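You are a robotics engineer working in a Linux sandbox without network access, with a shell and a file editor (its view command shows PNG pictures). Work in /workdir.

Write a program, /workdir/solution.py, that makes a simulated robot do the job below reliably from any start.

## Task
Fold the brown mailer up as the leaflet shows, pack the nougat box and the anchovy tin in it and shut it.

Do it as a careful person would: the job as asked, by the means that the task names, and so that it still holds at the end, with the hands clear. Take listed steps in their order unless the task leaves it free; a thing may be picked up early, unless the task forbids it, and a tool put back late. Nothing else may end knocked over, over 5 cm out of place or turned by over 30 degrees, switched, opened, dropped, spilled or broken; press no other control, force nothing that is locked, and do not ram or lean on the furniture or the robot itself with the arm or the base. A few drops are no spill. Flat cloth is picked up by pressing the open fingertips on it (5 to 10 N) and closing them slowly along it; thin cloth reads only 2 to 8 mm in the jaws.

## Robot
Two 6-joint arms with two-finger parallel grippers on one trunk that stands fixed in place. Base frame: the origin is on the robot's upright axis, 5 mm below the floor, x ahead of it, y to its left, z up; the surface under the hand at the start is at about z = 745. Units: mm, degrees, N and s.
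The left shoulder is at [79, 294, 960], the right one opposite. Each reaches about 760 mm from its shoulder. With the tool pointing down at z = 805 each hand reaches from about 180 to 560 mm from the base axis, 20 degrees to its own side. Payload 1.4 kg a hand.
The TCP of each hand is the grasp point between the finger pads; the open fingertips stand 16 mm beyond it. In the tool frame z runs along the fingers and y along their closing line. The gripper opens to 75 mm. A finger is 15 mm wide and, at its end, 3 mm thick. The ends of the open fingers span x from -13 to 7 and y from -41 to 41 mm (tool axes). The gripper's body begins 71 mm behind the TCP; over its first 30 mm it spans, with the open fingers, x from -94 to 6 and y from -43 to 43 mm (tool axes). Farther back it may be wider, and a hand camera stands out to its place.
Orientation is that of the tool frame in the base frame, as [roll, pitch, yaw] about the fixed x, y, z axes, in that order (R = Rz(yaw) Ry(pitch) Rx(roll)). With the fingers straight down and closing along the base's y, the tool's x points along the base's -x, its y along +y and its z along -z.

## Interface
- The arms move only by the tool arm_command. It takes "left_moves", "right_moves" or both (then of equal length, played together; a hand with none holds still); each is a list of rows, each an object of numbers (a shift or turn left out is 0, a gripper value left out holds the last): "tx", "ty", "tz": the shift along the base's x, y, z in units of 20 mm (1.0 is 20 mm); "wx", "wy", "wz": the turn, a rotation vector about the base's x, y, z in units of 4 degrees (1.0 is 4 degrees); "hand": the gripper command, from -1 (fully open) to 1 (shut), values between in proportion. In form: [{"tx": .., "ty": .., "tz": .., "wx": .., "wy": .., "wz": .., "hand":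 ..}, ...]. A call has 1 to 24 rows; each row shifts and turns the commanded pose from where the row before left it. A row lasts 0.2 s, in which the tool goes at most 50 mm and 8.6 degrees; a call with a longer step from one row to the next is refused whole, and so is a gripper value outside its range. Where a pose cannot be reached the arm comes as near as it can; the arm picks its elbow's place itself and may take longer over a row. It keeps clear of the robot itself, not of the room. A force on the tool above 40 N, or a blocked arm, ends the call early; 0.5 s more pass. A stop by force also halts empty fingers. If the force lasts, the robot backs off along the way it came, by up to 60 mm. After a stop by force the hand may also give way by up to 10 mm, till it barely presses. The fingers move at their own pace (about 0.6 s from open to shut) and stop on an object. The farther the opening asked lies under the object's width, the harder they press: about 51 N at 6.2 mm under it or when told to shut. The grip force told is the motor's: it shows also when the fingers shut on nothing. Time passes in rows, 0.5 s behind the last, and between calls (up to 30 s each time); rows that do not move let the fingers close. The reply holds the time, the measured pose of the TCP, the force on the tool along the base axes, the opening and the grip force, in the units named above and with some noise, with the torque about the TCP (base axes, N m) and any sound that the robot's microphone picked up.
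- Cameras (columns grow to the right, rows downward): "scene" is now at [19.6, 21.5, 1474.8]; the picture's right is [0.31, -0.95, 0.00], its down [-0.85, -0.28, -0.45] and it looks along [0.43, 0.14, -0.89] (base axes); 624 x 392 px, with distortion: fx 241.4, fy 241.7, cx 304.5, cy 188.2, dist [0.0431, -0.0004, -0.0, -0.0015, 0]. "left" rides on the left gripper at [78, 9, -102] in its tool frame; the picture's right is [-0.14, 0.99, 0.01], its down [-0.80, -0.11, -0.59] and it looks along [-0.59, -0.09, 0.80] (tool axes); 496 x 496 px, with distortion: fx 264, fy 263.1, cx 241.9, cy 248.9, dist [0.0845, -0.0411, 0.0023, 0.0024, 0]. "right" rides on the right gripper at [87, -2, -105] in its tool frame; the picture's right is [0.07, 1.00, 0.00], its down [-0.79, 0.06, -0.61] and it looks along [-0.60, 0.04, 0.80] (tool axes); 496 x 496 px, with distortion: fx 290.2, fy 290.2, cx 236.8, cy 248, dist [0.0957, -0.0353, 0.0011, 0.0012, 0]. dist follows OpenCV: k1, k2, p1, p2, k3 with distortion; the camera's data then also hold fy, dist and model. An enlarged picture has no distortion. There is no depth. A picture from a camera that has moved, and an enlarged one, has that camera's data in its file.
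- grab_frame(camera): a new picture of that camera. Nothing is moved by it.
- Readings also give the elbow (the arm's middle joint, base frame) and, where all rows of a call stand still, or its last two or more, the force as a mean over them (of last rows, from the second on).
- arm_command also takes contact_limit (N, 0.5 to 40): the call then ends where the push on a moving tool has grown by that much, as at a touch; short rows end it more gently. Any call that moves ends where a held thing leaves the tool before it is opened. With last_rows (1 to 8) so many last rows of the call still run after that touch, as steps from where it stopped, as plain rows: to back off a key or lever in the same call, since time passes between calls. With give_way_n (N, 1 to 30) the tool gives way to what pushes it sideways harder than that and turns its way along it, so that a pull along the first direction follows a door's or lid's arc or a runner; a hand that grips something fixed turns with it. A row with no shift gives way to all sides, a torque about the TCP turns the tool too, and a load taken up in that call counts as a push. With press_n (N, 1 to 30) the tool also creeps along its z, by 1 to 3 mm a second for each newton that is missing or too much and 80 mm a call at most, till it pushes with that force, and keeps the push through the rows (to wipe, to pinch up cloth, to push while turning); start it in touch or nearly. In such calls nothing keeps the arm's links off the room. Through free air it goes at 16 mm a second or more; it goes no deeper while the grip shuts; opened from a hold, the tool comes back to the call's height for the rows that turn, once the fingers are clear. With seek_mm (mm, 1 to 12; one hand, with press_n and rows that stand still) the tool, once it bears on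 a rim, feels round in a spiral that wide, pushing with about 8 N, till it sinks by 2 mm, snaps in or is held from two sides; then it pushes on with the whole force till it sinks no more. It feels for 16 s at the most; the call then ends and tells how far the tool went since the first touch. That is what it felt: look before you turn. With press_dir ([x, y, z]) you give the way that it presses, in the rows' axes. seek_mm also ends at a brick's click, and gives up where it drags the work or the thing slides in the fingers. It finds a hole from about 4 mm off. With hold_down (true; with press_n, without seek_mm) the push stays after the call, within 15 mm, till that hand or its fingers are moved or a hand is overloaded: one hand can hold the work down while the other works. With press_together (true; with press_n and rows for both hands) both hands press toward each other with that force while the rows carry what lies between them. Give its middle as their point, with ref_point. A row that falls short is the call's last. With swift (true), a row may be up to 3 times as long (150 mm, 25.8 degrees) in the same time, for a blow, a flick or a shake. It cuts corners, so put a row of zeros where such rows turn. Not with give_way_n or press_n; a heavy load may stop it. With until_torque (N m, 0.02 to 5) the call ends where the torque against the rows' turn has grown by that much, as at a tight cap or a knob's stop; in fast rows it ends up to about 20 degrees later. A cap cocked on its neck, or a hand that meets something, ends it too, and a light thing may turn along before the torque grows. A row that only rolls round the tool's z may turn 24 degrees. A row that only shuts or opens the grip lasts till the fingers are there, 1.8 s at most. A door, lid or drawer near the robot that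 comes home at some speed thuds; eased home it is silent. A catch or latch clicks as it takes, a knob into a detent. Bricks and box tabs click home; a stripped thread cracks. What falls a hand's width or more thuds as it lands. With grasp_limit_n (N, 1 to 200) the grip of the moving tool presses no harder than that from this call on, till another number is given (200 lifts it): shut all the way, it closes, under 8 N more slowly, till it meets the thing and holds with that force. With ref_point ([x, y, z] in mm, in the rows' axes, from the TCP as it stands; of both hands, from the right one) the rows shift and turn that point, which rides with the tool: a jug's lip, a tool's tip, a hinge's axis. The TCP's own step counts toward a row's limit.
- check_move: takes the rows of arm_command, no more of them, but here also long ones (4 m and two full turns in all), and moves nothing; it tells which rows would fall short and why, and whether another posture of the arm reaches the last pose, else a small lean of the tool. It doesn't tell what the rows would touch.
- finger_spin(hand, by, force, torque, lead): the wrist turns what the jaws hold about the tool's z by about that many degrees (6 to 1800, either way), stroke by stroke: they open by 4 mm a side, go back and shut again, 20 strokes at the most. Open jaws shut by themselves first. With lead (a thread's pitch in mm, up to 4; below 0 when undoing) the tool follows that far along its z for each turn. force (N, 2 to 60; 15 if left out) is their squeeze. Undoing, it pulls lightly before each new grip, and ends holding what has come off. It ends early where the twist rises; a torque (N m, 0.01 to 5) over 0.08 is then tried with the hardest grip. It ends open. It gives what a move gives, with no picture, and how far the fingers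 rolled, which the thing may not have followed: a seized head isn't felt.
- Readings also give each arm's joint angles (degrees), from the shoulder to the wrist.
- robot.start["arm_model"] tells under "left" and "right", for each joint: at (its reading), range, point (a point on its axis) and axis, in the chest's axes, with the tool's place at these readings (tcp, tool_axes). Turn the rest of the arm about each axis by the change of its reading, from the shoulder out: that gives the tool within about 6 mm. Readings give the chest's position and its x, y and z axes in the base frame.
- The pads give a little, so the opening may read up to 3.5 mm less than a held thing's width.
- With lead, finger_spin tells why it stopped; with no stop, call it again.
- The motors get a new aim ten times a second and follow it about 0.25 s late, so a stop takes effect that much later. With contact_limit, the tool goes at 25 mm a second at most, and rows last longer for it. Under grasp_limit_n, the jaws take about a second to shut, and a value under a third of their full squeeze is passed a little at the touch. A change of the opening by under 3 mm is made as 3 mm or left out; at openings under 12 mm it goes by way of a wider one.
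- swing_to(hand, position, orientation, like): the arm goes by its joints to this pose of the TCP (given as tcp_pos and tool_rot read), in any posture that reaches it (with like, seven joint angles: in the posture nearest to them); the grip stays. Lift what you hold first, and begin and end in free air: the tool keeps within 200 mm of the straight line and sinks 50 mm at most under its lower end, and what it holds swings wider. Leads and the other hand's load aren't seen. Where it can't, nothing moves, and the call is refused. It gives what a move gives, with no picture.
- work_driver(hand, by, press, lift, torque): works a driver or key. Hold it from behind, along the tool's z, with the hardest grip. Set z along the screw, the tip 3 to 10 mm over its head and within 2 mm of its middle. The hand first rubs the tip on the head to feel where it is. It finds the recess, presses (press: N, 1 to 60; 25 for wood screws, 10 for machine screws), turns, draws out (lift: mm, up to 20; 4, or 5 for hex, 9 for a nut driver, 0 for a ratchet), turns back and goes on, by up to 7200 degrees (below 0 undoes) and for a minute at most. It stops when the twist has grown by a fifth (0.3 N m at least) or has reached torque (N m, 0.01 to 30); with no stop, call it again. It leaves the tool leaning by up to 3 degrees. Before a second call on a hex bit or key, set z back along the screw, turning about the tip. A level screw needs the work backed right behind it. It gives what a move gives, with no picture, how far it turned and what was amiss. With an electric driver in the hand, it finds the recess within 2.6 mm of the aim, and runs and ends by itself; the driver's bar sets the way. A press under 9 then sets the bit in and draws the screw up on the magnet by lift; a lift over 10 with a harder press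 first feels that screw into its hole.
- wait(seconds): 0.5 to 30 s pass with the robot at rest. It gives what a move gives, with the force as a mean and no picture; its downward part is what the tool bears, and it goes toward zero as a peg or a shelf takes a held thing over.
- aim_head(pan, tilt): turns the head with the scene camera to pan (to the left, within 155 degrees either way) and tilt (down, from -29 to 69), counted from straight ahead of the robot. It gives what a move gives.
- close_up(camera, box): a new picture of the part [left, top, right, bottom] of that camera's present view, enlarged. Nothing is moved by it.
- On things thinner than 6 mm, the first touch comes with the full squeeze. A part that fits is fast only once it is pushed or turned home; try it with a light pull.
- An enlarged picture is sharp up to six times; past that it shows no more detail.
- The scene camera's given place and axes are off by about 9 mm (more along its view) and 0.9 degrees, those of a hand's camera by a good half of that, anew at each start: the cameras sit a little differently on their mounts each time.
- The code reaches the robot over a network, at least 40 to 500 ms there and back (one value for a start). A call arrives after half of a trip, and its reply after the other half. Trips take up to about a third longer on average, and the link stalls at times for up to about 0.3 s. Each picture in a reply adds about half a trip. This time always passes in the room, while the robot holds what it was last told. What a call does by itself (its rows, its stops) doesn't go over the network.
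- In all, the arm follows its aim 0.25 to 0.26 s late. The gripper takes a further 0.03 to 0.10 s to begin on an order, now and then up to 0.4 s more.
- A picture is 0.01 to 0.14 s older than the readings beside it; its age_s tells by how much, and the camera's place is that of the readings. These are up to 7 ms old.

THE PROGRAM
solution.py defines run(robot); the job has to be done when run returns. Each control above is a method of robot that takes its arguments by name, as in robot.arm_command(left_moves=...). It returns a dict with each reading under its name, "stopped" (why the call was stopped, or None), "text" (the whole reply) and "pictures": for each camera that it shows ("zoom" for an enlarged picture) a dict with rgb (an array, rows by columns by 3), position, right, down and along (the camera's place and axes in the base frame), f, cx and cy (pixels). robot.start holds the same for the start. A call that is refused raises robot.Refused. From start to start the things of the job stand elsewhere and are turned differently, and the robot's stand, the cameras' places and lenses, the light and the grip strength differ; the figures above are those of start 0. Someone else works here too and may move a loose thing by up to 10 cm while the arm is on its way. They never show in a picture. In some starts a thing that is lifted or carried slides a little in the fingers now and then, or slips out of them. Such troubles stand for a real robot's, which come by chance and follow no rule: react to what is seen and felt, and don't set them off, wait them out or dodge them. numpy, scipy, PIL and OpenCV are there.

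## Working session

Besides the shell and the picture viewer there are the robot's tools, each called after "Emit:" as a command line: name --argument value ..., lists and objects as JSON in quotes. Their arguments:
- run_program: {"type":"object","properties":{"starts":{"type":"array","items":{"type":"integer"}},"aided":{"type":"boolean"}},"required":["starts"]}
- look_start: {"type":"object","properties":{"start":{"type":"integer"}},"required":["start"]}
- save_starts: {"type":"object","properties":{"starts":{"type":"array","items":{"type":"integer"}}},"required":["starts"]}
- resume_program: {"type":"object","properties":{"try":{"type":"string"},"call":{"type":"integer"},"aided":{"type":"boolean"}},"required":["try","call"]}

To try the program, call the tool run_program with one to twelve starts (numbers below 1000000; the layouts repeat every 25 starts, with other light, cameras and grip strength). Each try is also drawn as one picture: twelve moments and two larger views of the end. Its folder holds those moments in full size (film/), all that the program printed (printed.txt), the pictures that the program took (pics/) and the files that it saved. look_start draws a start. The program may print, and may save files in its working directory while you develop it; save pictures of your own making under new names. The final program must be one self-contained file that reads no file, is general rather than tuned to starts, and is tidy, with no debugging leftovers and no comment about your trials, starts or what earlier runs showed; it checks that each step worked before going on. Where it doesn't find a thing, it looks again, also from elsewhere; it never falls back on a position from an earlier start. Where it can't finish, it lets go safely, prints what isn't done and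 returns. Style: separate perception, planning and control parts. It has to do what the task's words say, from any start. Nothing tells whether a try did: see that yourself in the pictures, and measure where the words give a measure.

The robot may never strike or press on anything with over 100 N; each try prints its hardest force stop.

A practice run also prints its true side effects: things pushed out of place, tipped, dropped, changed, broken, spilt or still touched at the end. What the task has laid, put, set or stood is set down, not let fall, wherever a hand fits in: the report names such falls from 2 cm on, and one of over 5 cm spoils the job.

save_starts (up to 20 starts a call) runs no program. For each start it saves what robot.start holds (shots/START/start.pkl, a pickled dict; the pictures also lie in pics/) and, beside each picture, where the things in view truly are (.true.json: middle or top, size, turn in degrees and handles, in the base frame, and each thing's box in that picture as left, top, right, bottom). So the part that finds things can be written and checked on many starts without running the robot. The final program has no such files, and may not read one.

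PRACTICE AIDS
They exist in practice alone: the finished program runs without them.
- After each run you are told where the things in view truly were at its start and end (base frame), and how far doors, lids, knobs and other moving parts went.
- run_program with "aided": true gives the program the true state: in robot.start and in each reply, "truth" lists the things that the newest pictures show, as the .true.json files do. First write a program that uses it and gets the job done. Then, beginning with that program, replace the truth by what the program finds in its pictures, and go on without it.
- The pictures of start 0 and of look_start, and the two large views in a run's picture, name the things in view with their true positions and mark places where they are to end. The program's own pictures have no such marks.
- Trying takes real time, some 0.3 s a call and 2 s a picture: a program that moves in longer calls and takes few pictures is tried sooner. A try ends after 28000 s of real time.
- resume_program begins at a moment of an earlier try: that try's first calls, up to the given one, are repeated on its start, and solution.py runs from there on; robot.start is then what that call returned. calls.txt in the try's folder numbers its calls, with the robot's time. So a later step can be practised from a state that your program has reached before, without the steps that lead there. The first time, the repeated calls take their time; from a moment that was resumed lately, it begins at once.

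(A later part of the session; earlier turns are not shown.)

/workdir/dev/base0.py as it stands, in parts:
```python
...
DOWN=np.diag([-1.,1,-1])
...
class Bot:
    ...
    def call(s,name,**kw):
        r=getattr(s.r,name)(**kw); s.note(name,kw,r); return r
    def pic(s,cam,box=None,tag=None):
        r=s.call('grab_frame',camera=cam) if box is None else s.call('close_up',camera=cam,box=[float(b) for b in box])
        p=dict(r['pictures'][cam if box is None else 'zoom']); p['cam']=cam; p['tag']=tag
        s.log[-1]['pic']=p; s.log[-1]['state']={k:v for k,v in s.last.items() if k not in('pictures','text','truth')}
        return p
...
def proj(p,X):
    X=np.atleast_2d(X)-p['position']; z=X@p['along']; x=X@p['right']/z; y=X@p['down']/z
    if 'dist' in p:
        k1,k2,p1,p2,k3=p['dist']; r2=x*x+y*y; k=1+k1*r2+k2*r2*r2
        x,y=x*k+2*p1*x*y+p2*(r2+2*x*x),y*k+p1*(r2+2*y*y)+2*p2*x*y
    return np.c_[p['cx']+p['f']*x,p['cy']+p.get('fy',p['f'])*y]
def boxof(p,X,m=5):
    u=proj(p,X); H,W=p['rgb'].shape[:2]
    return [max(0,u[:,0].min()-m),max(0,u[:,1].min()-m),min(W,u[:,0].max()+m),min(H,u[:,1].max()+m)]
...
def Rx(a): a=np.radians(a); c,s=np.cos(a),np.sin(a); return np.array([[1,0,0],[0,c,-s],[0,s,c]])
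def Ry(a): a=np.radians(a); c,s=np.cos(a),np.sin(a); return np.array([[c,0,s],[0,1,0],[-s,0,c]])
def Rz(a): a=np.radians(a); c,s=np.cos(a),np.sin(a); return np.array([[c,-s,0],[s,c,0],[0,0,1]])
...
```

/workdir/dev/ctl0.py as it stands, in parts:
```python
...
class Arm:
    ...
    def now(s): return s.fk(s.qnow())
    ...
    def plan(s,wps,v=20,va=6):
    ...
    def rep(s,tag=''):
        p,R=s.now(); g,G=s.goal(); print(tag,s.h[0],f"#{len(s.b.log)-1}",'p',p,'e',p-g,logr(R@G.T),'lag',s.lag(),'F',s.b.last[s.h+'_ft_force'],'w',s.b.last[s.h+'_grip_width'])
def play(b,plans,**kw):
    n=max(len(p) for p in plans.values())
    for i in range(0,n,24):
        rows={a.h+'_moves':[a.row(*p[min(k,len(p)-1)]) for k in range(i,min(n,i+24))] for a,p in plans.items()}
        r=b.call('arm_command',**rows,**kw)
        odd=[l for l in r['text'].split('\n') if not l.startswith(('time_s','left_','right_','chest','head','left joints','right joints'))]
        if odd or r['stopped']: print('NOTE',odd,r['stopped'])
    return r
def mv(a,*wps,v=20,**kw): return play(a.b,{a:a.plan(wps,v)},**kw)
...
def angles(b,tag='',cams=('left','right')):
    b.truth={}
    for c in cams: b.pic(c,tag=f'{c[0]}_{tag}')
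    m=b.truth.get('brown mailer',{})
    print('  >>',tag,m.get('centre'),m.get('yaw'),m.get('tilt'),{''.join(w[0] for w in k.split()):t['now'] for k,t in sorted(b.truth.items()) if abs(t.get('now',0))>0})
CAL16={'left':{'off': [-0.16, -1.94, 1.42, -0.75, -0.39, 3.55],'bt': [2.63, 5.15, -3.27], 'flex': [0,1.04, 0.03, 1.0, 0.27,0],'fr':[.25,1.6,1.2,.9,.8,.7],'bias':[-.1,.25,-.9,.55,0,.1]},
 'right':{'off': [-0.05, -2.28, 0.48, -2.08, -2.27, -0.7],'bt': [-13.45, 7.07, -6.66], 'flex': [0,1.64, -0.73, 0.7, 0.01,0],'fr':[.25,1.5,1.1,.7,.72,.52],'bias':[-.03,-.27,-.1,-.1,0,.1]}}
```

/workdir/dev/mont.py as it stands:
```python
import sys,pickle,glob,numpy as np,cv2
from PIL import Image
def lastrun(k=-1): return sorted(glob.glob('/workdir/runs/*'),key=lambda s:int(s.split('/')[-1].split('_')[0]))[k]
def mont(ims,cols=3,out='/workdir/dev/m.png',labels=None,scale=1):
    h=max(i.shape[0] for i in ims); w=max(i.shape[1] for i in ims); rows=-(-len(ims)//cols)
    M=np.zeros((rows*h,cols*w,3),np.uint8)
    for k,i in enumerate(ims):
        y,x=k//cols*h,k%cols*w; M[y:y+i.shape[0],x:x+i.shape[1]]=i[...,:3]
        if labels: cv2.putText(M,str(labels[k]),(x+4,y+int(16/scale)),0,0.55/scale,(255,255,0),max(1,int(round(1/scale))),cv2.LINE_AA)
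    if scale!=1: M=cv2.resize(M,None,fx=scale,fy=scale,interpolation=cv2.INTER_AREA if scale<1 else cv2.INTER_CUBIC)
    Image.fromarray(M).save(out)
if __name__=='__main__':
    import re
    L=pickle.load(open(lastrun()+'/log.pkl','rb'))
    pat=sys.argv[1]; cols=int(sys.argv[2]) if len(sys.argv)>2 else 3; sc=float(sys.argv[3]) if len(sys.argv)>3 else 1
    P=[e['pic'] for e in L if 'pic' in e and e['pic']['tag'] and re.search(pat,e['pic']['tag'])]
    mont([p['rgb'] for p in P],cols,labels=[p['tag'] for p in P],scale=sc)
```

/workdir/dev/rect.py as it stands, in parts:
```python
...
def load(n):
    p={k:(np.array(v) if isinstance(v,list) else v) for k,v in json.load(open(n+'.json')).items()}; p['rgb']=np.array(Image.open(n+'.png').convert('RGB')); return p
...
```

View /workdir/dev/m.png

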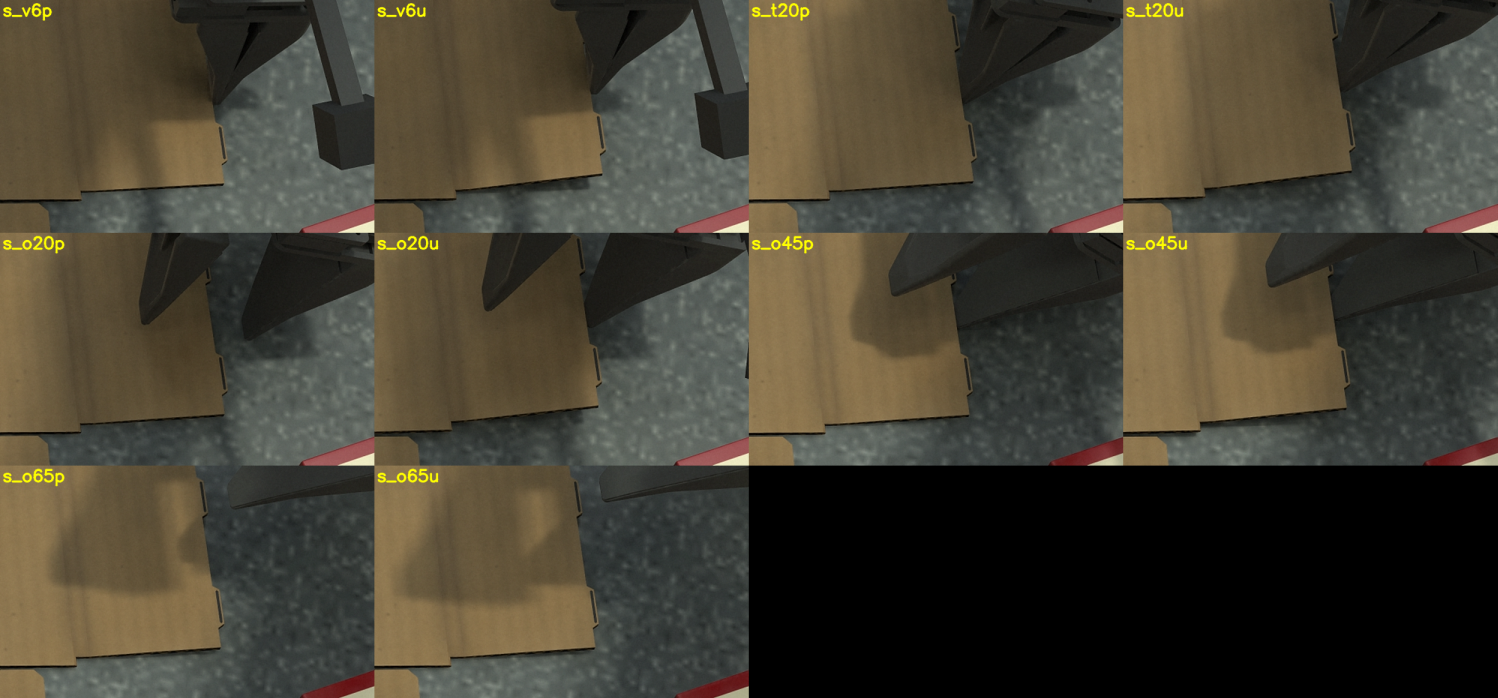

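```bash
cd /workdir; cat > dev/exp/e5.py <<'E'
def go(b):
    L,R=Arm(b,'left',CAL16['left']),Arm(b,'right',CAL16['right']); T=734.8; TR=731.3
    b.call('aim_head',pan=0,tilt=62); sc=b.pic('scene')
    def shot(tag): b.pic('scene',boxof(sc,[[450,150,T],[250,-160,T]]),tag='s_'+tag); angles(b,tag,['left'])
    Rt=Rz(80)@DOWN
    play(b,{L:L.plan([dict(p=[370,130,T+60],R=Rz(-20)@DOWN,w=0,j=1)],35),R:R.plan([dict(p=[255,-55,T+60],R=Rt,w=0,j=1)],35)})
    mv(L,dict(p=[370,130,T+3],v=10),dict(F=[0,0,-25],n=3))
    def arc(a,r): a=np.radians(a); return np.array([331-r*np.cos(a),-55,TR+r*np.sin(a)])
    def rad(a): a=np.radians(a); return np.array([np.cos(a),0,-np.sin(a)])
    mv(L,dict(F=[0,0,0],n=2),dict(p=[370,130,T+20]),dict(p=[360,110,T+20],w=70,R=DOWN),{},{},dict(p=[360,110,T+3],v=5),dict(F=[0,0,-25],n=3))
    mv(R,dict(p=[255,-55,TR],v=10),dict(F=[0,0,-2]),dict(p=arc(0,64),v=3),dict(F=[6,0,-2],n=5),{}); R.rep('push'); shot('p')
    mv(R,*[dict(p=arc(a,64),F=6*rad(a)) for a in range(0,21,2)]); R.rep(); shot('20')
    mv(R,*[dict(p=arc(a,64),F=6*rad(a)) for a in range(22,46,2)]); R.rep(); shot('44')
    mv(R,dict(F=[0,0,0],n=3),dict(d=[-30,0,0],v=10)); shot('rel')
    for A in (70,95,120,150):
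        mv(R,dict(p=[250,-55,TR+80]),dict(p=[250,-55,TR+3]),dict(p=arc(3,50),v=5),*[dict(p=arc(a,50)) for a in range(5,A+1,5)]); R.rep(); shot(f'f{A}')
        mv(R,*[dict(p=arc(a,50+(A-a)/2)) for a in range(A,A-61,-10)]); shot('rel')
        b.call('wait',seconds=6); angles(b,'wait',['left'])
E
cat dev/base0.py dev/ctl0.py dev/exp/e5.py > solution.py
```

```text
(no output)
```

Emit:
run_program --starts '[16]' --aided true

```text
start 16: the program ran to its end; ended at 88 s after 53 calls; force stops 0; side effects: parcel is still touched; parcel left side is still touched; picture: runs/008_start16/film.png
truly, at the start (base frame, mm): brown mailer middle [385.0, -4.0, 736.0], turned -90.0 degrees; nougat box middle [308.0, -323.0, 743.0], turned 109.0 degrees; brown mailer inside top [389.0, -4.0, 738.0], turned -90.0 degrees; anchovy tin middle [465.0, 285.0, 745.0], turned 5.0 degrees; brown mailer right wall top middle [386.0, -162.0, 736.0], turned to -0.0 degrees (shut 90.0, open 0.0); brown mailer right inner wall middle [386.0, -195.0, 736.0], turned to 0.0 degrees (shut 90.0, open 0.0); brown mailer right outer wall middle [385.0, -128.0, 736.0], turned to -0.0 degrees (shut 90.0, open 0.0); brown mailer right front ear middle [302.0, -118.0, 736.0], turned to -0.0 degrees (shut 90.0, open 0.0); brown mailer right back ear middle [468.0, -117.0, 736.0], turned to -0.0 degrees (shut 90.0, open 0.0); brown mailer front wall middle [300.0, -5.0, 736.0], turned to 0.0 degrees (shut 90.0, open 0.0); brown mailer back wall middle [469.0, -4.0, 736.0], turned to -0.0 degrees (shut 90.0, open 0.0); brown mailer right lid wing middle [553.0, -108.0, 736.0], turned to 0.0 degrees (shut 90.0, open 0.0); steel barrel middle [381.0, 660.0, 782.0], turned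 -66.0 degrees; brown mailer lid middle [552.0, -3.0, 736.0], turned to -0.0 degrees (shut 90.0, open 0.0); mailer leaflet middle [501.0, -462.0, 867.0], turned -118.0 degrees; brown mailer left front ear middle [301.0, 109.0, 736.0], turned to -0.0 degrees (shut 90.0, open 0.0)
truly, at the end (base frame, mm): brown mailer middle [385.0, -4.0, 736.0], turned -89.0 degrees; nougat box middle [308.0, -323.0, 743.0], turned 109.0 degrees; brown mailer inside top [389.0, -4.0, 738.0], turned -89.0 degrees; anchovy tin middle [465.0, 285.0, 745.0], turned 5.0 degrees; brown mailer left outer wall middle [384.0, 120.0, 736.0], turned to -0.0 degrees (shut 90.0, open 0.0); brown mailer left wall top middle [384.0, 154.0, 736.0], turned to 0.5 degrees (shut 90.0, open 0.0); brown mailer left front ear middle [301.0, 109.0, 737.0], turned to -0.0 degrees (shut 90.0, open 0.0); brown mailer left inner wall middle [383.0, 187.0, 736.0], turned to -0.0 degrees (shut 90.0, open 0.0); brown mailer left back ear middle [467.0, 110.0, 736.0], turned to -0.0 degrees (shut 90.0, open 0.0); brown mailer front wall middle [301.0, -5.0, 737.0], turned to 1.1 degrees (shut 90.0, open 0.0); brown mailer right front ear middle [303.0, -119.0, 737.0], turned to 0.0 degrees (shut 90.0, open 0.0); brown mailer back wall middle [470.0, -3.0, 736.0], turned to -0.0 degrees (shut 90.0, open 0.0); brown mailer left lid wing middle [552.0, 102.0, 736.0], turned to 0.0 degrees (shut 90.0, open 0.0); brown mailer right outer wall middle [386.0, -128.0, 736.0], turned to -0.0 degrees (shut 90.0, open 0.0); brown mailer lid middle [553.0, -3.0, 736.0], turned to 0.0 degrees (shut 90.0, open 0.0); brown mailer right back ear middle [469.0, -117.0, 736.0], turned to -0.0 degrees (shut 90.0, open 0.0)
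truly, parts that move: brown mailer right wall top turns from 90 (shut) to 0 (open) degrees: -0 at the start, -0 to -0 on the way, -0 at the end; brown mailer right inner wall turns from 90 (shut) to 0 (open) degrees: 0 at the start, 0 to 0 on the way, -0 at the end; brown mailer right outer wall turns from 90 (shut) to 0 (open) degrees: -0 at the start, -0 to -0 on the way, -0 at the end; brown mailer right front ear turns from 90 (shut) to 0 (open) degrees: -0 at the start, -0 to -0 on the way, 0 at the end; brown mailer right back ear turns from 90 (shut) to 0 (open) degrees: -0 at the start, -0 to -0 on the way, -0 at the end; brown mailer front wall turns from 90 (shut) to 0 (open) degrees: 0 at the start, 0 to 1.1 on the way, 1.1 at the end; brown mailer back wall turns from 90 (shut) to 0 (open) degrees: -0 at the start, -0 to -0 on the way, -0 at the end; brown mailer right lid wing turns from 90 (shut) to 0 (open) degrees: 0 at the start, 0 to 0 on the way, 0 at the end
```

```bash
cd /workdir; cat $(ls -d runs/* | tail -1)/out.txt; python3 dev/mont.py '^s_' 4 0.6
```

```text
push r #6 p [269.4 -56.3 732.8] e [ 2.4 -1.3  1.5] [-0.3  0.1  0.3] lag [-0.9  1.  -1.6 -6.3 -3.9  1.5] F [-5.8, -3.5, 3.4] w 0.0
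  >> p [385.0, -4.0, 736.0] -90.0 0 {'lwt': 0.5}
 r #9 p [306.9 -38.7 758.1] e [36.1 16.3  4.9] [ 3.4 -7.2  0.3] lag [-0.3 -1.5 -0.9  0.6 -0.4  0.6] F [-0.8, -0.2, -2.3] w 0.0
  >> 20 [385.0, -4.0, 736.0] -89.0 0 {'fw': 0.6, 'lwt': 0.5}
 r #12 p [313.8 -43.1 775.5] e [28.8 11.9 -0.3] [ 2.5 -6.1  0.6] lag [-0.4 -1.3 -1.2  1.   0.6  0.4] F [-1.0, 0.2, -1.4] w 0.0
  >> 44 [385.0, -4.0, 736.0] -89.0 0 {'fw': 0.6, 'lwt': 0.5}
  >> rel [385.0, -4.0, 736.0] -89.0 0 {'fw': 0.6, 'lwt': 0.5}
NOTE ['right hand out of reach, approached as far as the arm can: row 1 (row 1: the arm would meet the other arm; short by 5.0 mm and 1.0 degrees)'] None
 r #19 p [301.3 -50.9 774.4] e [-12.6   4.1  -3.9] [1.2 0.7 0.3] lag [-1.4  2.2 -3.8  2.6 -0.6  1.5] F [-2.2, -1.3, -0.4] w 0.0
  >> f70 [385.0, -4.0, 736.0] -89.0 0 {'fw': 1.1, 'lwt': 0.5}
  >> rel [385.0, -4.0, 736.0] -89.0 0 {'fw': 1.1, 'lwt': 0.5}
  >> wait [385.0, -4.0, 736.0] -89.0 0 {'fw': 1.1, 'lwt': 0.5}
NOTE ['right hand out of reach, approached as far as the arm can: row 6 (row 6: the arm would meet the other arm; short by 4.0 mm and 0.0 degrees)'] None
 r #28 p [304.  -49.5 780.3] e [-31.4   5.5  -0.8] [ 1.6 -0.3  0.3] lag [-3.6  5.8 -9.2  5.3 -0.2  3.7] F [-3.7, -3.6, 1.2] w 0.0
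  >> f95 [385.0, -4.0, 736.0] -89.0 0 {'fw': 1.1, 'lwt': 0.5}
  >> rel [385.0, -4.0, 736.0] -89.0 0 {'fw': 1.1, 'lwt': 0.5}
  >> wait [385.0, -4.0, 736.0] -89.0 0 {'fw': 1.1, 'lwt': 0.5}
NOTE ['right hand out of reach, approached as far as the arm can: row 9 (row 9: the arm would meet the other arm; short by 4.0 mm and 0.0 degrees)'] None
 r #37 p [303.  -48.8 780.5] e [-53.    6.2   5.9] [ 1.7 -0.1  0.2] lag [ -5.6   9.4 -13.9   6.3  -0.4   5.8] F [-4.2, -2.3, 1.4] w 0.0
  >> f120 [385.0, -4.0, 736.0] -89.0 0 {'fw': 1.1, 'lwt': 0.5}
  >> rel [385.0, -4.0, 736.0] -89.0 0 {'fw': 1.1, 'lwt': 0.5}
  >> wait [385.0, -4.0, 736.0] -89.0 0 {'fw': 1.1, 'lwt': 0.5}
NOTE ["right hand out of reach, approached as far as the arm can: row 5 (row 5: the arm would meet the robot's body; short by 5.0 mm and 0.0 degrees)"] None
 r #46 p [259.7 -60.5 748.3] e [-114.6   -5.5   -8. ] [-1.1  2.2 -0.4] lag [-11.   13.2 -26.3   9.9  -0.3  11.7] F [-2.6, -2.9, 1.1] w 0.0
  >> f150 [385.0, -4.0, 736.0] -89.0 0 {'fw': 1.1, 'lwt': 0.5}
  >> rel [385.0, -4.0, 736.0] -89.0 0 {'fw': 1.1, 'lwt': 0.5}
  >> wait [385.0, -4.0, 736.0] -89.0 0 {'fw': 1.1, 'lwt': 0.5}
```

View /workdir/dev/m.png

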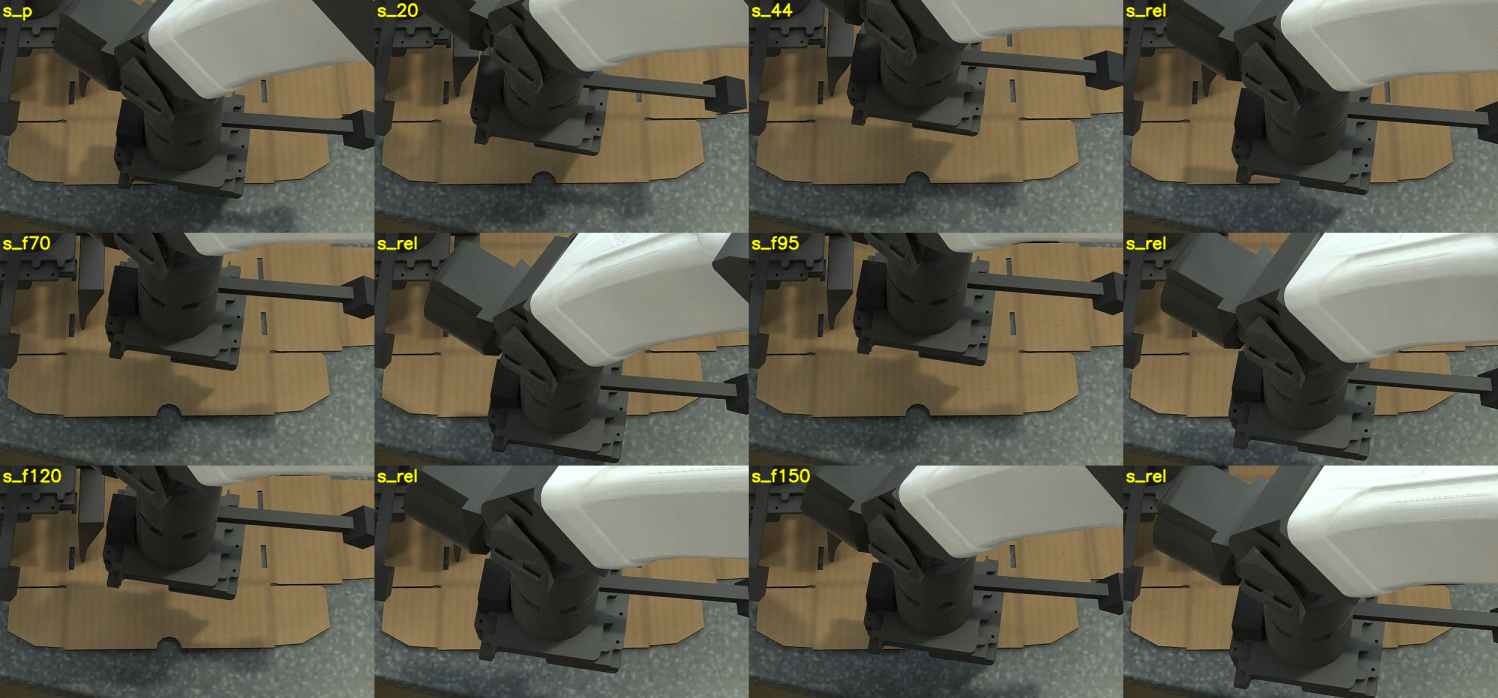

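```bash
cd /workdir; cat > dev/exp/e6.py <<'E'
def go(b):
    L,R=Arm(b,'left',CAL16['left']),Arm(b,'right',CAL16['right']); T=734.8; TR=731.3
    b.call('aim_head',pan=0,tilt=62); sc=b.pic('scene')
    def shot(tag): angles(b,tag,['right'])
    Rt=Rx(15)@Ry(-20)@Rz(88)@DOWN; RL=Rx(-35)@Rz(-20)@DOWN; o=-Rt@[0,-3,0]*0
    play(b,{L:L.plan([dict(p=[365,50,T+60],R=RL,w=0,j=1)],35),R:R.plan([dict(p=[258,-55,T+60],R=Rt,w=0,j=1)],35)})
    mv(L,dict(p=[365,50,T+3],v=10),dict(F=[0,0,-28],n=3)); L.rep()
    def arc(a,r): a=np.radians(a); return np.array([331-r*np.cos(a),-55,TR+r*np.sin(a)])
    def rad(a): a=np.radians(a); return np.array([np.cos(a),0,-np.sin(a)])
    mv(R,dict(p=[258,-55,TR],v=10),dict(F=[0,0,-4]),{}); R.rep('dn'); TR=R.now()[0][2]
    mv(R,dict(p=arc(0,63),v=3),dict(F=[9,0,-3],n=5),{}); R.rep('push'); shot('p')
    for a in range(3,46,5):
        mv(R,dict(p=arc(a,63),F=9*rad(a),n=4)); R.rep(); shot(str(a))
        if b.truth['front wall']['now']<a/4 and a>6: break
    mv(R,dict(F=[0,0,0],n=3),dict(d=[-25,0,0],v=10)); shot('rel')
    mv(R,dict(d=[0,0,50]))
    # side flap
    Rt=Rx(30)@DOWN; o=Rt@[0,35+1,0]; TR=731.3
    def arc(a,r): a=np.radians(a); return o+[385,-97-r*np.cos(a),TR+r*np.sin(a)]
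    def rad(a): a=np.radians(a); return np.array([0,np.cos(a),-np.sin(a)])
    mv(R,dict(p=arc(0,140)+[0,0,40],R=Rt,w=70),dict(p=arc(0,140),v=8),dict(F=[0,0,-2]),dict(p=arc(0,126),v=3),dict(F=[0,6,-2],n=4),{})
    for a in range(4,41,6):
        mv(R,dict(p=arc(a,124),F=5*rad(a),n=4)); R.rep(); shot('s'+str(a))
    mv(R,dict(F=[0,0,0],n=3),dict(d=[0,-45,0],v=10)); shot('rel')
    b.call('wait',seconds=6); shot('wait')
E
cat dev/base0.py dev/ctl0.py dev/exp/e6.py > solution.py
```

```text
(no output)
```

Emit:
run_program --starts '[16]' --aided true

```text
start 16: the program ran to its end; ended at 46 s after 34 calls; force stops 0; side effects: parcel is still touched; picture: runs/009_start16/film.png
truly, at the start (base frame, mm): brown mailer middle [385.0, -4.0, 736.0], turned -90.0 degrees; nougat box middle [308.0, -323.0, 743.0], turned 109.0 degrees; brown mailer inside top [389.0, -4.0, 738.0], turned -90.0 degrees; anchovy tin middle [465.0, 285.0, 745.0], turned 5.0 degrees; brown mailer right wall top middle [386.0, -162.0, 736.0], turned to -0.0 degrees (shut 90.0, open 0.0); brown mailer right inner wall middle [386.0, -195.0, 736.0], turned to 0.0 degrees (shut 90.0, open 0.0); brown mailer right outer wall middle [385.0, -128.0, 736.0], turned to -0.0 degrees (shut 90.0, open 0.0); brown mailer right front ear middle [302.0, -118.0, 736.0], turned to -0.0 degrees (shut 90.0, open 0.0); brown mailer right back ear middle [468.0, -117.0, 736.0], turned to -0.0 degrees (shut 90.0, open 0.0); brown mailer front wall middle [300.0, -5.0, 736.0], turned to 0.0 degrees (shut 90.0, open 0.0); brown mailer back wall middle [469.0, -4.0, 736.0], turned to -0.0 degrees (shut 90.0, open 0.0); brown mailer right lid wing middle [553.0, -108.0, 736.0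], turned to 0.0 degrees (shut 90.0, open 0.0); steel barrel middle [381.0, 660.0, 782.0], turned -66.0 degrees; brown mailer lid middle [552.0, -3.0, 736.0], turned to -0.0 degrees (shut 90.0, open 0.0); mailer leaflet middle [501.0, -462.0, 867.0], turned -118.0 degrees; brown mailer left front ear middle [301.0, 109.0, 736.0], turned to -0.0 degrees (shut 90.0, open 0.0)
truly, at the end (base frame, mm): brown mailer middle [390.0, -2.0, 736.0], turned -86.0 degrees; nougat box middle [308.0, -323.0, 743.0], turned 109.0 degrees; brown mailer inside top [394.0, -1.0, 738.0], turned -86.0 degrees; anchovy tin middle [465.0, 285.0, 745.0], turned 5.0 degrees; brown mailer left outer wall middle [382.0, 122.0, 736.0], turned to 0.0 degrees (shut 90.0, open 0.0); brown mailer left front ear middle [300.0, 106.0, 736.0], turned to 0.0 degrees (shut 90.0, open 0.0); brown mailer front wall middle [306.0, -7.0, 736.0], turned to 0.0 degrees (shut 90.0, open 0.0); brown mailer left wall top middle [380.0, 156.0, 736.0], turned to -0.0 degrees (shut 90.0, open 0.0); brown mailer right inner wall middle [403.0, -192.0, 736.0], turned to 0.3 degrees (shut 90.0, open 0.0); brown mailer left back ear middle [466.0, 117.0, 736.0], turned to 0.0 degrees (shut 90.0, open 0.0); brown mailer right wall top middle [401.0, -159.0, 736.0], turned to 0.1 degrees (shut 90.0, open 0.0); brown mailer back wall middle [475.0, 4.0, 736.0], turned to 0.0 degrees (shut 90.0, open 0.0); brown mailer left inner wall middle [378.0, 189.0, 736.0], turned to -0.0 degrees (shut 90.0, open 0.0); brown mailer right outer wall middle [398.0, -125.0, 736.0], turned to -0.0 degrees (shut 90.0, open 0.0); brown mailer right front ear middle [315.0, -121.0, 736.0], turned to 0.0 degrees (shut 90.0, open 0.0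); brown mailer right back ear middle [481.0, -110.0, 736.0], turned to 0.1 degrees (shut 90.0, open 0.0)
truly, parts that move: brown mailer right wall top turns from 90 (shut) to 0 (open) degrees: -0 at the start, -0 to 5.5 on the way, 0.1 at the end; brown mailer right inner wall turns from 90 (shut) to 0 (open) degrees: 0 at the start, 0 to 5.2 on the way, 0.3 at the end; brown mailer right outer wall turns from 90 (shut) to 0 (open) degrees: -0 at the start, -0 to 4.1 on the way, -0 at the end; brown mailer right front ear turns from 90 (shut) to 0 (open) degrees: -0 at the start, -0 to -0 on the way, 0 at the end; brown mailer right back ear turns from 90 (shut) to 0 (open) degrees: -0 at the start, -0 to 0.1 on the way, 0.1 at the end; brown mailer front wall turns from 90 (shut) to 0 (open) degrees: 0 at the start, 0 to 0 on the way, 0 at the end; brown mailer back wall turns from 90 (shut) to 0 (open) degrees: -0 at the start, -0 to -0 on the way, 0 at the end; brown mailer right lid wing turns from 90 (shut) to 0 (open) degrees: 0 at the start, 0 to 0 on the way, 0 at the end
```

```bash
cd /workdir; cat $(ls -d runs/* | tail -1)/out.txt; python3 dev/mont.py '^r_' 7 0.5
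```

```text
 l #4 p [353.4  56.5 729.4] e [-11.6   6.5  -8.4] [1.7 3.  0.4] lag [-0.4  8.1  3.9  1.4 13.9 -3.2] F [-0.5, 1.2, 30.3] w 0.0
dn r #5 p [254.8 -63.3 734. ] e [-3.2 -8.3  2.7] [-2.1 -0.2 -0.1] lag [-0.2  3.   1.2 -2.   1.6  0.3] F [-4.4, -2.1, 14.9] w 0.0
push r #6 p [279.4 -56.8 735.9] e [11.4 -1.8  1.9] [-0.6 -1.4 -0.9] lag [-0.7  0.5 -1.4 -5.9 -4.5  1.8] F [-7.1, -1.7, 3.2] w 0.0
  >> p [390.0, -2.0, 736.0] -86.0 0 {'row': 0.2}
 r #8 p [315.1 -36.3 767.4] e [47.  18.7 30.2] [ 3.7 -9.8 -2.1] lag [-0.2 -1.2 -0.5 -1.  -0.9  0.4] F [-1.1, 0.5, -3.2] w 0.0
  >> 3 [390.0, -2.0, 736.0] -86.0 0 {'rbe': 0.1, 'row': 0.2}
 r #10 p [316.4 -35.2 771.7] e [47.8 19.8 29. ] [  4.1 -10.4  -2.1] lag [-0.3 -1.4 -0.7  0.8 -0.4  0.3] F [0.0, 1.4, -2.6] w 0.0
  >> 8 [390.0, -2.0, 736.0] -86.0 0 {'rbe': 0.1, 'row': 0.2}
  >> rel [390.0, -2.0, 736.0] -86.0 0 {'row': 0.2}
 r #17 p [ 384.3 -190.8  757.4] e [-0.7 -1.3 -0.6] [-0.  -0.5  0.1] lag [ 1.5 -1.4 -1.2  1.   4.8 -1.8] F [-1.0, -4.3, -2.1] w 70.3
  >> s4 [390.0, -2.0, 736.0] -86.0 0 {'rbe': 0.1, 'riw': 1.2, 'row': 1.8, 'rwt': 1.4}
 r #19 p [ 384.8 -188.8  771.9] e [-0.2 -0.9  1. ] [-0.1 -0.2  0. ] lag [ 1.5 -1.2 -1.4  0.2  4.5 -1.5] F [-0.8, -4.4, -1.8] w 70.3
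  >> s10 [390.0, -2.0, 736.0] -86.0 0 {'rbe': 0.1, 'riw': 5.2, 'row': 4.1, 'rwt': 5.5}
 r #21 p [ 385.9 -170.   788.2] e [ 0.9 15.   4.7] [ 3.3 -0.4  0.7] lag [ 0.4 -1.6 -1.   0.8  0.7 -0.9] F [-0.7, -0.3, -2.2] w 70.0
  >> s16 [390.0, -2.0, 736.0] -86.0 0 {'rbe': 0.1, 'riw': 0.3, 'rwt': 0.1}
 r #23 p [ 386.7 -167.6  798.7] e [ 1.7 13.2  2.9] [ 3.4 -0.2  0.7] lag [ 0.6 -2.  -0.6  0.4  0.1 -1.1] F [0.2, 0.2, -1.8] w 70.0
  >> s22 [390.0, -2.0, 736.0] -86.0 0 {'rbe': 0.1, 'riw': 0.3, 'rwt': 0.1}
 r #25 p [ 386.8 -160.5  812.2] e [ 1.8 14.9  4.7] [ 3.3 -0.4  0.6] lag [ 0.3 -1.5 -0.8  0.5 -0.5 -0.5] F [-0.6, -1.0, -1.5] w 70.0
  >> s28 [390.0, -2.0, 736.0] -86.0 0 {'rbe': 0.1, 'riw': 0.3, 'rwt': 0.1}
 r #27 p [ 385.7 -155.9  820.6] e [ 0.7 12.7  1.9] [ 3.  -0.2  0.8] lag [ 0.4 -1.7 -0.9  0.5 -1.  -0.7] F [0.2, -0.6, -3.5] w 70.0
  >> s34 [390.0, -2.0, 736.0] -86.0 0 {'rbe': 0.1, 'riw': 0.3, 'rwt': 0.1}
 r #29 p [ 387.5 -151.   829.3] e [2.5 9.8 0.3] [ 2.1 -0.6  0.8] lag [ 0.5 -1.7 -0.6  0.4 -1.  -0.9] F [-0.7, -0.8, -1.8] w 70.0
  >> s40 [390.0, -2.0, 736.0] -86.0 0 {'rbe': 0.1, 'riw': 0.3, 'rwt': 0.1}
  >> rel [390.0, -2.0, 736.0] -86.0 0 {'rbe': 0.1, 'riw': 0.3, 'rwt': 0.1}
  >> wait [390.0, -2.0, 736.0] -86.0 0 {'rbe': 0.1, 'riw': 0.3, 'rwt': 0.1}
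```

View /workdir/dev/m.png

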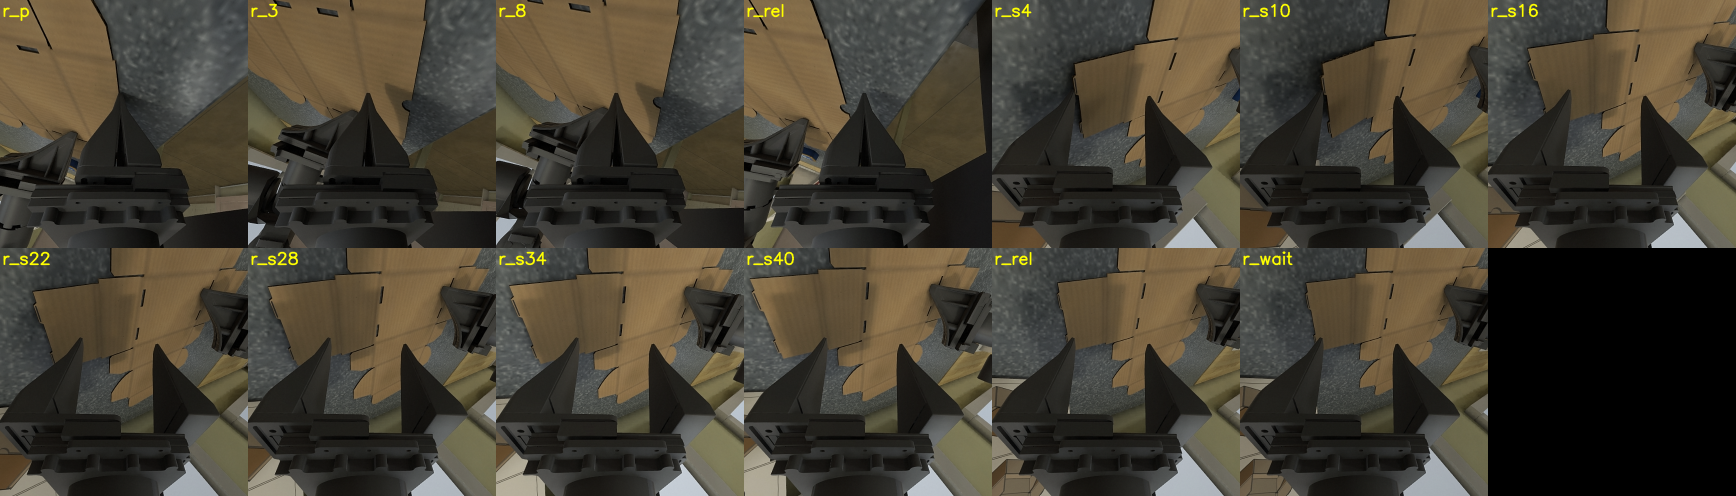

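```bash
cd /workdir; cat > dev/exp/e7.py <<'E'
def go(b):
    L,R=Arm(b,'left',CAL16['left']),Arm(b,'right',CAL16['right']); T=734.8; TR=731.3
    b.call('aim_head',pan=0,tilt=62); sc=b.pic('scene')
    def shot(tag): angles(b,tag,['right'])
    RL=Rx(-30)@Rz(-90)@DOWN
    Rt=DOWN; o=np.zeros(3)
    def arc(a,r): a=np.radians(a); return o+[385,-97-r*np.cos(a),TR+r*np.sin(a)]
    def rad(a): a=np.radians(a); return np.array([0,np.cos(a),-np.sin(a)])
    play(b,{L:L.plan([dict(p=[385,50,T+60],R=RL,w=74,j=1)],35),R:R.plan([dict(p=arc(0,140)+[0,0,40],R=Rt,w=0,j=1)],35)})
    mv(L,dict(p=[385,50,T+3],v=10),dict(F=[0,0,-22],n=3)); L.rep()
    mv(R,dict(p=arc(0,140),v=8),dict(F=[0,0,-2]),dict(p=arc(0,126),v=3),dict(F=[0,6,-3],n=4),{}); R.rep()
    mv(R,*[dict(p=arc(a,126-a/5),F=(6-a/20)*rad(a)) for a in range(5,51,7)]); R.rep(); shot('s')
    mv(R,dict(F=[0,0,0],n=3),dict(d=[0,-55,0],v=10)); shot('rel')
    b.call('wait',seconds=6); shot('wait')
    if b.truth['right inner wall']['now']>2:
        mv(R,dict(p=arc(0,150)+[0,0,50]),dict(p=arc(0,150)+[0,0,3],R=Rx(25)@DOWN),dict(p=arc(0,110)+[0,0,3],v=5),dict(p=arc(0,100)+[0,0,10],v=5),dict(p=arc(0,50)+[0,0,25],v=5)); shot('under')
        for A in (60,90,120):
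            mv(R,*[dict(p=arc(a,50)) for a in range(30,A+1,10)]); R.rep(); shot(f'f{A}')
            mv(R,*[dict(p=arc(a,50)) for a in range(A,19,-10)],dict(d=[0,-70,0])); shot('rel')
        b.call('wait',seconds=10); shot('wait')
    Rt=Rz(80)@DOWN
    def arc(a,r): a=np.radians(a); return np.array([331-r*np.cos(a),-35,TR+r*np.sin(a)])
    def rad(a): a=np.radians(a); return np.array([np.cos(a),0,-np.sin(a)])
    mv(R,dict(p=[385,-250,TR+150]),dict(p=arc(0,75)+[0,0,150],R=Rt),dict(p=arc(0,75),v=15),dict(F=[0,0,-3]),{}); R.rep('dn')
    mv(R,dict(p=arc(0,64),v=3),dict(F=[7,0,-4],n=5),{}); R.rep('push'); shot('p')
    mv(R,*[dict(p=arc(a,64),F=7*rad(a)) for a in range(10,61,12)]); R.rep(); shot('f')
    mv(R,dict(F=[0,0,0],n=3),dict(d=[-45,0,0],v=10)); shot('rel')
E
cat dev/base0.py dev/ctl0.py dev/exp/e7.py > solution.py
```

```text
(no output)
```

Emit:
run_program --starts '[16]' --aided true

```text
start 16: the program ran to its end; ended at 34 s after 19 calls; force stops 0; side effects: parcel is still touched; picture: runs/010_start16/film.png
truly, at the start (base frame, mm): brown mailer middle [385.0, -4.0, 736.0], turned -90.0 degrees; nougat box middle [308.0, -323.0, 743.0], turned 109.0 degrees; brown mailer inside top [389.0, -4.0, 738.0], turned -90.0 degrees; anchovy tin middle [465.0, 285.0, 745.0], turned 5.0 degrees; brown mailer right wall top middle [386.0, -162.0, 736.0], turned to -0.0 degrees (shut 90.0, open 0.0); brown mailer right inner wall middle [386.0, -195.0, 736.0], turned to 0.0 degrees (shut 90.0, open 0.0); brown mailer right outer wall middle [385.0, -128.0, 736.0], turned to -0.0 degrees (shut 90.0, open 0.0); brown mailer right front ear middle [302.0, -118.0, 736.0], turned to -0.0 degrees (shut 90.0, open 0.0); brown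 mailer right back ear middle [468.0, -117.0, 736.0], turned to -0.0 degrees (shut 90.0, open 0.0); brown mailer front wall middle [300.0, -5.0, 736.0], turned to 0.0 degrees (shut 90.0, open 0.0); brown mailer back wall middle [469.0, -4.0, 736.0], turned to -0.0 degrees (shut 90.0, open 0.0); brown mailer right lid wing middle [553.0, -108.0, 736.0], turned to 0.0 degrees (shut 90.0, open 0.0); steel barrel middle [381.0, 660.0, 782.0], turned -66.0 degrees; brown mailer lid middle [552.0, -3.0, 736.0], turned to -0.0 degrees (shut 90.0, open 0.0); mailer leaflet middle [501.0, -462.0, 867.0], turned -118.0 degrees; brown mailer left front ear middle [301.0, 109.0, 736.0], turned to -0.0 degrees (shut 90.0, open 0.0)
truly, at the end (base frame, mm): brown mailer middle [385.0, -4.0, 736.0], turned -90.0 degrees; nougat box middle [308.0, -323.0, 743.0], turned 109.0 degrees; anchovy tin middle [465.0, 285.0, 745.0], turned 5.0 degrees; brown mailer left outer wall middle [384.0, 120.0, 736.0], turned to 0.0 degrees (shut 90.0, open 0.0); brown mailer left wall top middle [384.0, 153.0, 736.0], turned to -0.0 degrees (shut 90.0, open 0.0); brown mailer left front ear middle [301.0, 109.0, 736.0], turned to 0.0 degrees (shut 90.0, open 0.0); brown mailer left back ear middle [467.0, 110.0, 736.0], turned to 0.0 degrees (shut 90.0, open 0.0); brown mailer front wall middle [301.0, -5.0, 736.0], turned to 0.0 degrees (shut 90.0, open 0.0); brown mailer back wall middle [470.0, -4.0, 736.0], turned to 0.0 degrees (shut 90.0, open 0.0); brown mailer left inner wall middle [384.0, 187.0, 736.0], turned to -0.0 degrees (shut 90.0, open 0.0); brown mailer left lid wing middle [552.0, 101.0, 736.0], turned to 0.0 degrees (shut 90.0, open 0.0); brown mailer right front ear middle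 [302.0, -119.0, 736.0], turned to -0.0 degrees (shut 90.0, open 0.0); brown mailer lid middle [552.0, -4.0, 736.0], turned to -0.0 degrees (shut 90.0, open 0.0); brown mailer right outer wall middle [386.0, -128.0, 737.0], turned to 0.9 degrees (shut 90.0, open 0.0); brown mailer right lid wing middle [553.0, -108.0, 736.0], turned to -0.0 degrees (shut 90.0, open 0.0); brown mailer tuck flap middle [632.0, -3.0, 736.0], turned to 0.0 degrees (shut 90.0, open 0.0)
truly, parts that move: brown mailer right wall top turns from 90 (shut) to 0 (open) degrees: -0 at the start, -0.3 to -0 on the way, -0.3 at the end; brown mailer right inner wall turns from 90 (shut) to 0 (open) degrees: 0 at the start, -0.2 to 0 on the way, -0.2 at the end; brown mailer right outer wall turns from 90 (shut) to 0 (open) degrees: -0 at the start, -0 to 0.9 on the way, 0.9 at the end; brown mailer right front ear turns from 90 (shut) to 0 (open) degrees: -0 at the start, -0 to -0 on the way, -0 at the end; brown mailer right back ear turns from 90 (shut) to 0 (open) degrees: -0 at the start, -0 to -0 on the way, 0 at the end; brown mailer front wall turns from 90 (shut) to 0 (open) degrees: 0 at the start, 0 to 0 on the way, 0 at the end; brown mailer back wall turns from 90 (shut) to 0 (open) degrees: -0 at the start, -0 to -0 on the way, 0 at the end; brown mailer right lid wing turns from 90 (shut) to 0 (open) degrees: 0 at the start, 0 to 0 on the way, -0 at the end
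```

```bash
cd /workdir; cat $(ls -d runs/* | tail -1)/out.txt; python3 dev/mont.py '^r_' 7 0.5
```

```text
 l #4 p [374.5  57.3 731.6] e [-10.5   7.3  -6.2] [ 1.9  2.1 -0.4] lag [-0.2  7.5  3.8  3.9  3.9  0. ] F [-3.9, 2.3, 28.7] w 74.5
 r #5 p [ 381.8 -222.1  731.1] e [-3.2  0.9 -0.2] [ 0.3  1.  -0. ] lag [ 1.6  1.4 -0.9 -2.9  6.2 -1.9] F [-4.4, -7.1, 5.1] w 0.0
 r #6 p [ 389.6 -159.9  813.5] e [ 4.6 16.6 -3. ] [ 3.8 -1.3  0.5] lag [ 0.2 -1.2 -1.7  1.8 -0.3 -0.8] F [-0.2, -0.4, -1.8] w 0.0
  >> s [385.0, -4.0, 736.0] -90.0 0 {'riw': -0.2, 'row': 0.9, 'rwt': -0.3}
  >> rel [385.0, -4.0, 736.0] -90.0 0 {'riw': -0.2, 'row': 0.9, 'rwt': -0.3}
  >> wait [385.0, -4.0, 736.0] -90.0 0 {'riw': -0.2, 'row': 0.9, 'rwt': -0.3}
NOTE ['right hand out of reach, approached as far as the arm can: row 24 (row 24: the arm would meet the other arm; short by 6.0 mm and 0.0 degrees)'] None
NOTE ['right hand out of reach, approached as far as the arm can: row 1 (row 1: the arm would meet the other arm; short by 15.0 mm and 0.0 degrees)'] None
dn r #13 p [251.1 -33.5 793.6] e [-4.9  1.5 62.4] [0.5 1.2 0.5] lag [  0.   10.1   4.6 -13.6  -0.3   0.4] F [0.3, 0.2, 1.5] w 0.0
NOTE ['right hand out of reach, approached as far as the arm can: row 1 (row 1: the arm would meet the other arm; short by 14.0 mm and 1.0 degrees)'] None
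push r #14 p [251.1 -33.5 793.6] e [-15.9   1.5  62.3] [0.5 1.2 0.5] lag [ -3.1  10.6  -0.8 -17.7  -6.1   3.5] F [0.9, -0.1, 1.7] w 0.0
  >> p [385.0, -4.0, 736.0] -90.0 0 {'row': 0.9}
 r #16 p [260.5 -44.8 833.6] e [-36.6  -9.8  48.1] [-1.4  4.4  0.8] lag [ -3.1   9.3  -1.3 -15.6  -4.3   2.9] F [-3.6, -4.2, 0.1] w 0.0
  >> f [385.0, -4.0, 736.0] -90.0 0 {'row': 0.9}
  >> rel [385.0, -4.0, 736.0] -90.0 0 {'row': 0.9}
```

View /workdir/dev/m.png

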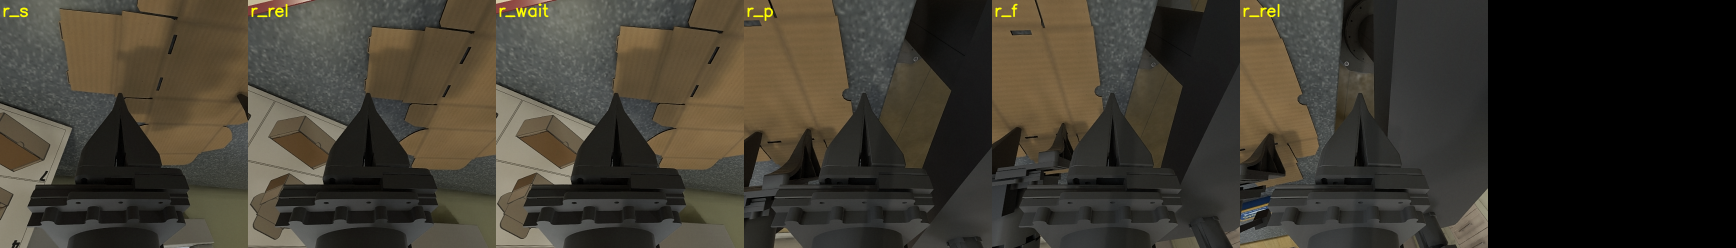

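```bash
cd /workdir; cat > dev/top.py <<'E'
exec(open('dev/base0.py').read())
import sys; sys.path.insert(0,'dev'); from mont import mont
ims=[]
for i in range(25):
    p=pickle.load(open(f'shots/{i}/start.pkl','rb'))['pictures']['scene']; z=json.load(open(f'shots/{i}/pics/000_scene.true.json'))['things'][0]['centre'][2]
    S=4
    y,x=np.meshgrid(np.arange(720,-720,-S),np.arange(950,50,-S))
    q=proj(p,np.c_[x.ravel(),y.ravel(),0*x.ravel()+z]).reshape(*x.shape,2).astype('f4')
    M=cv2.remap(p['rgb'],q[...,0],q[...,1],cv2.INTER_LINEAR)
    for xx in (200,400,600,800):
        for yy in range(-600,601,200): cv2.drawMarker(M,((720-yy)//S,(950-xx)//S),(0,255,0) if yy else (255,0,255),0,6)
    ims.append(M)
mont(ims,5,labels=list(range(25)))
E
python3 dev/top.py
```

```text
(no output)
```

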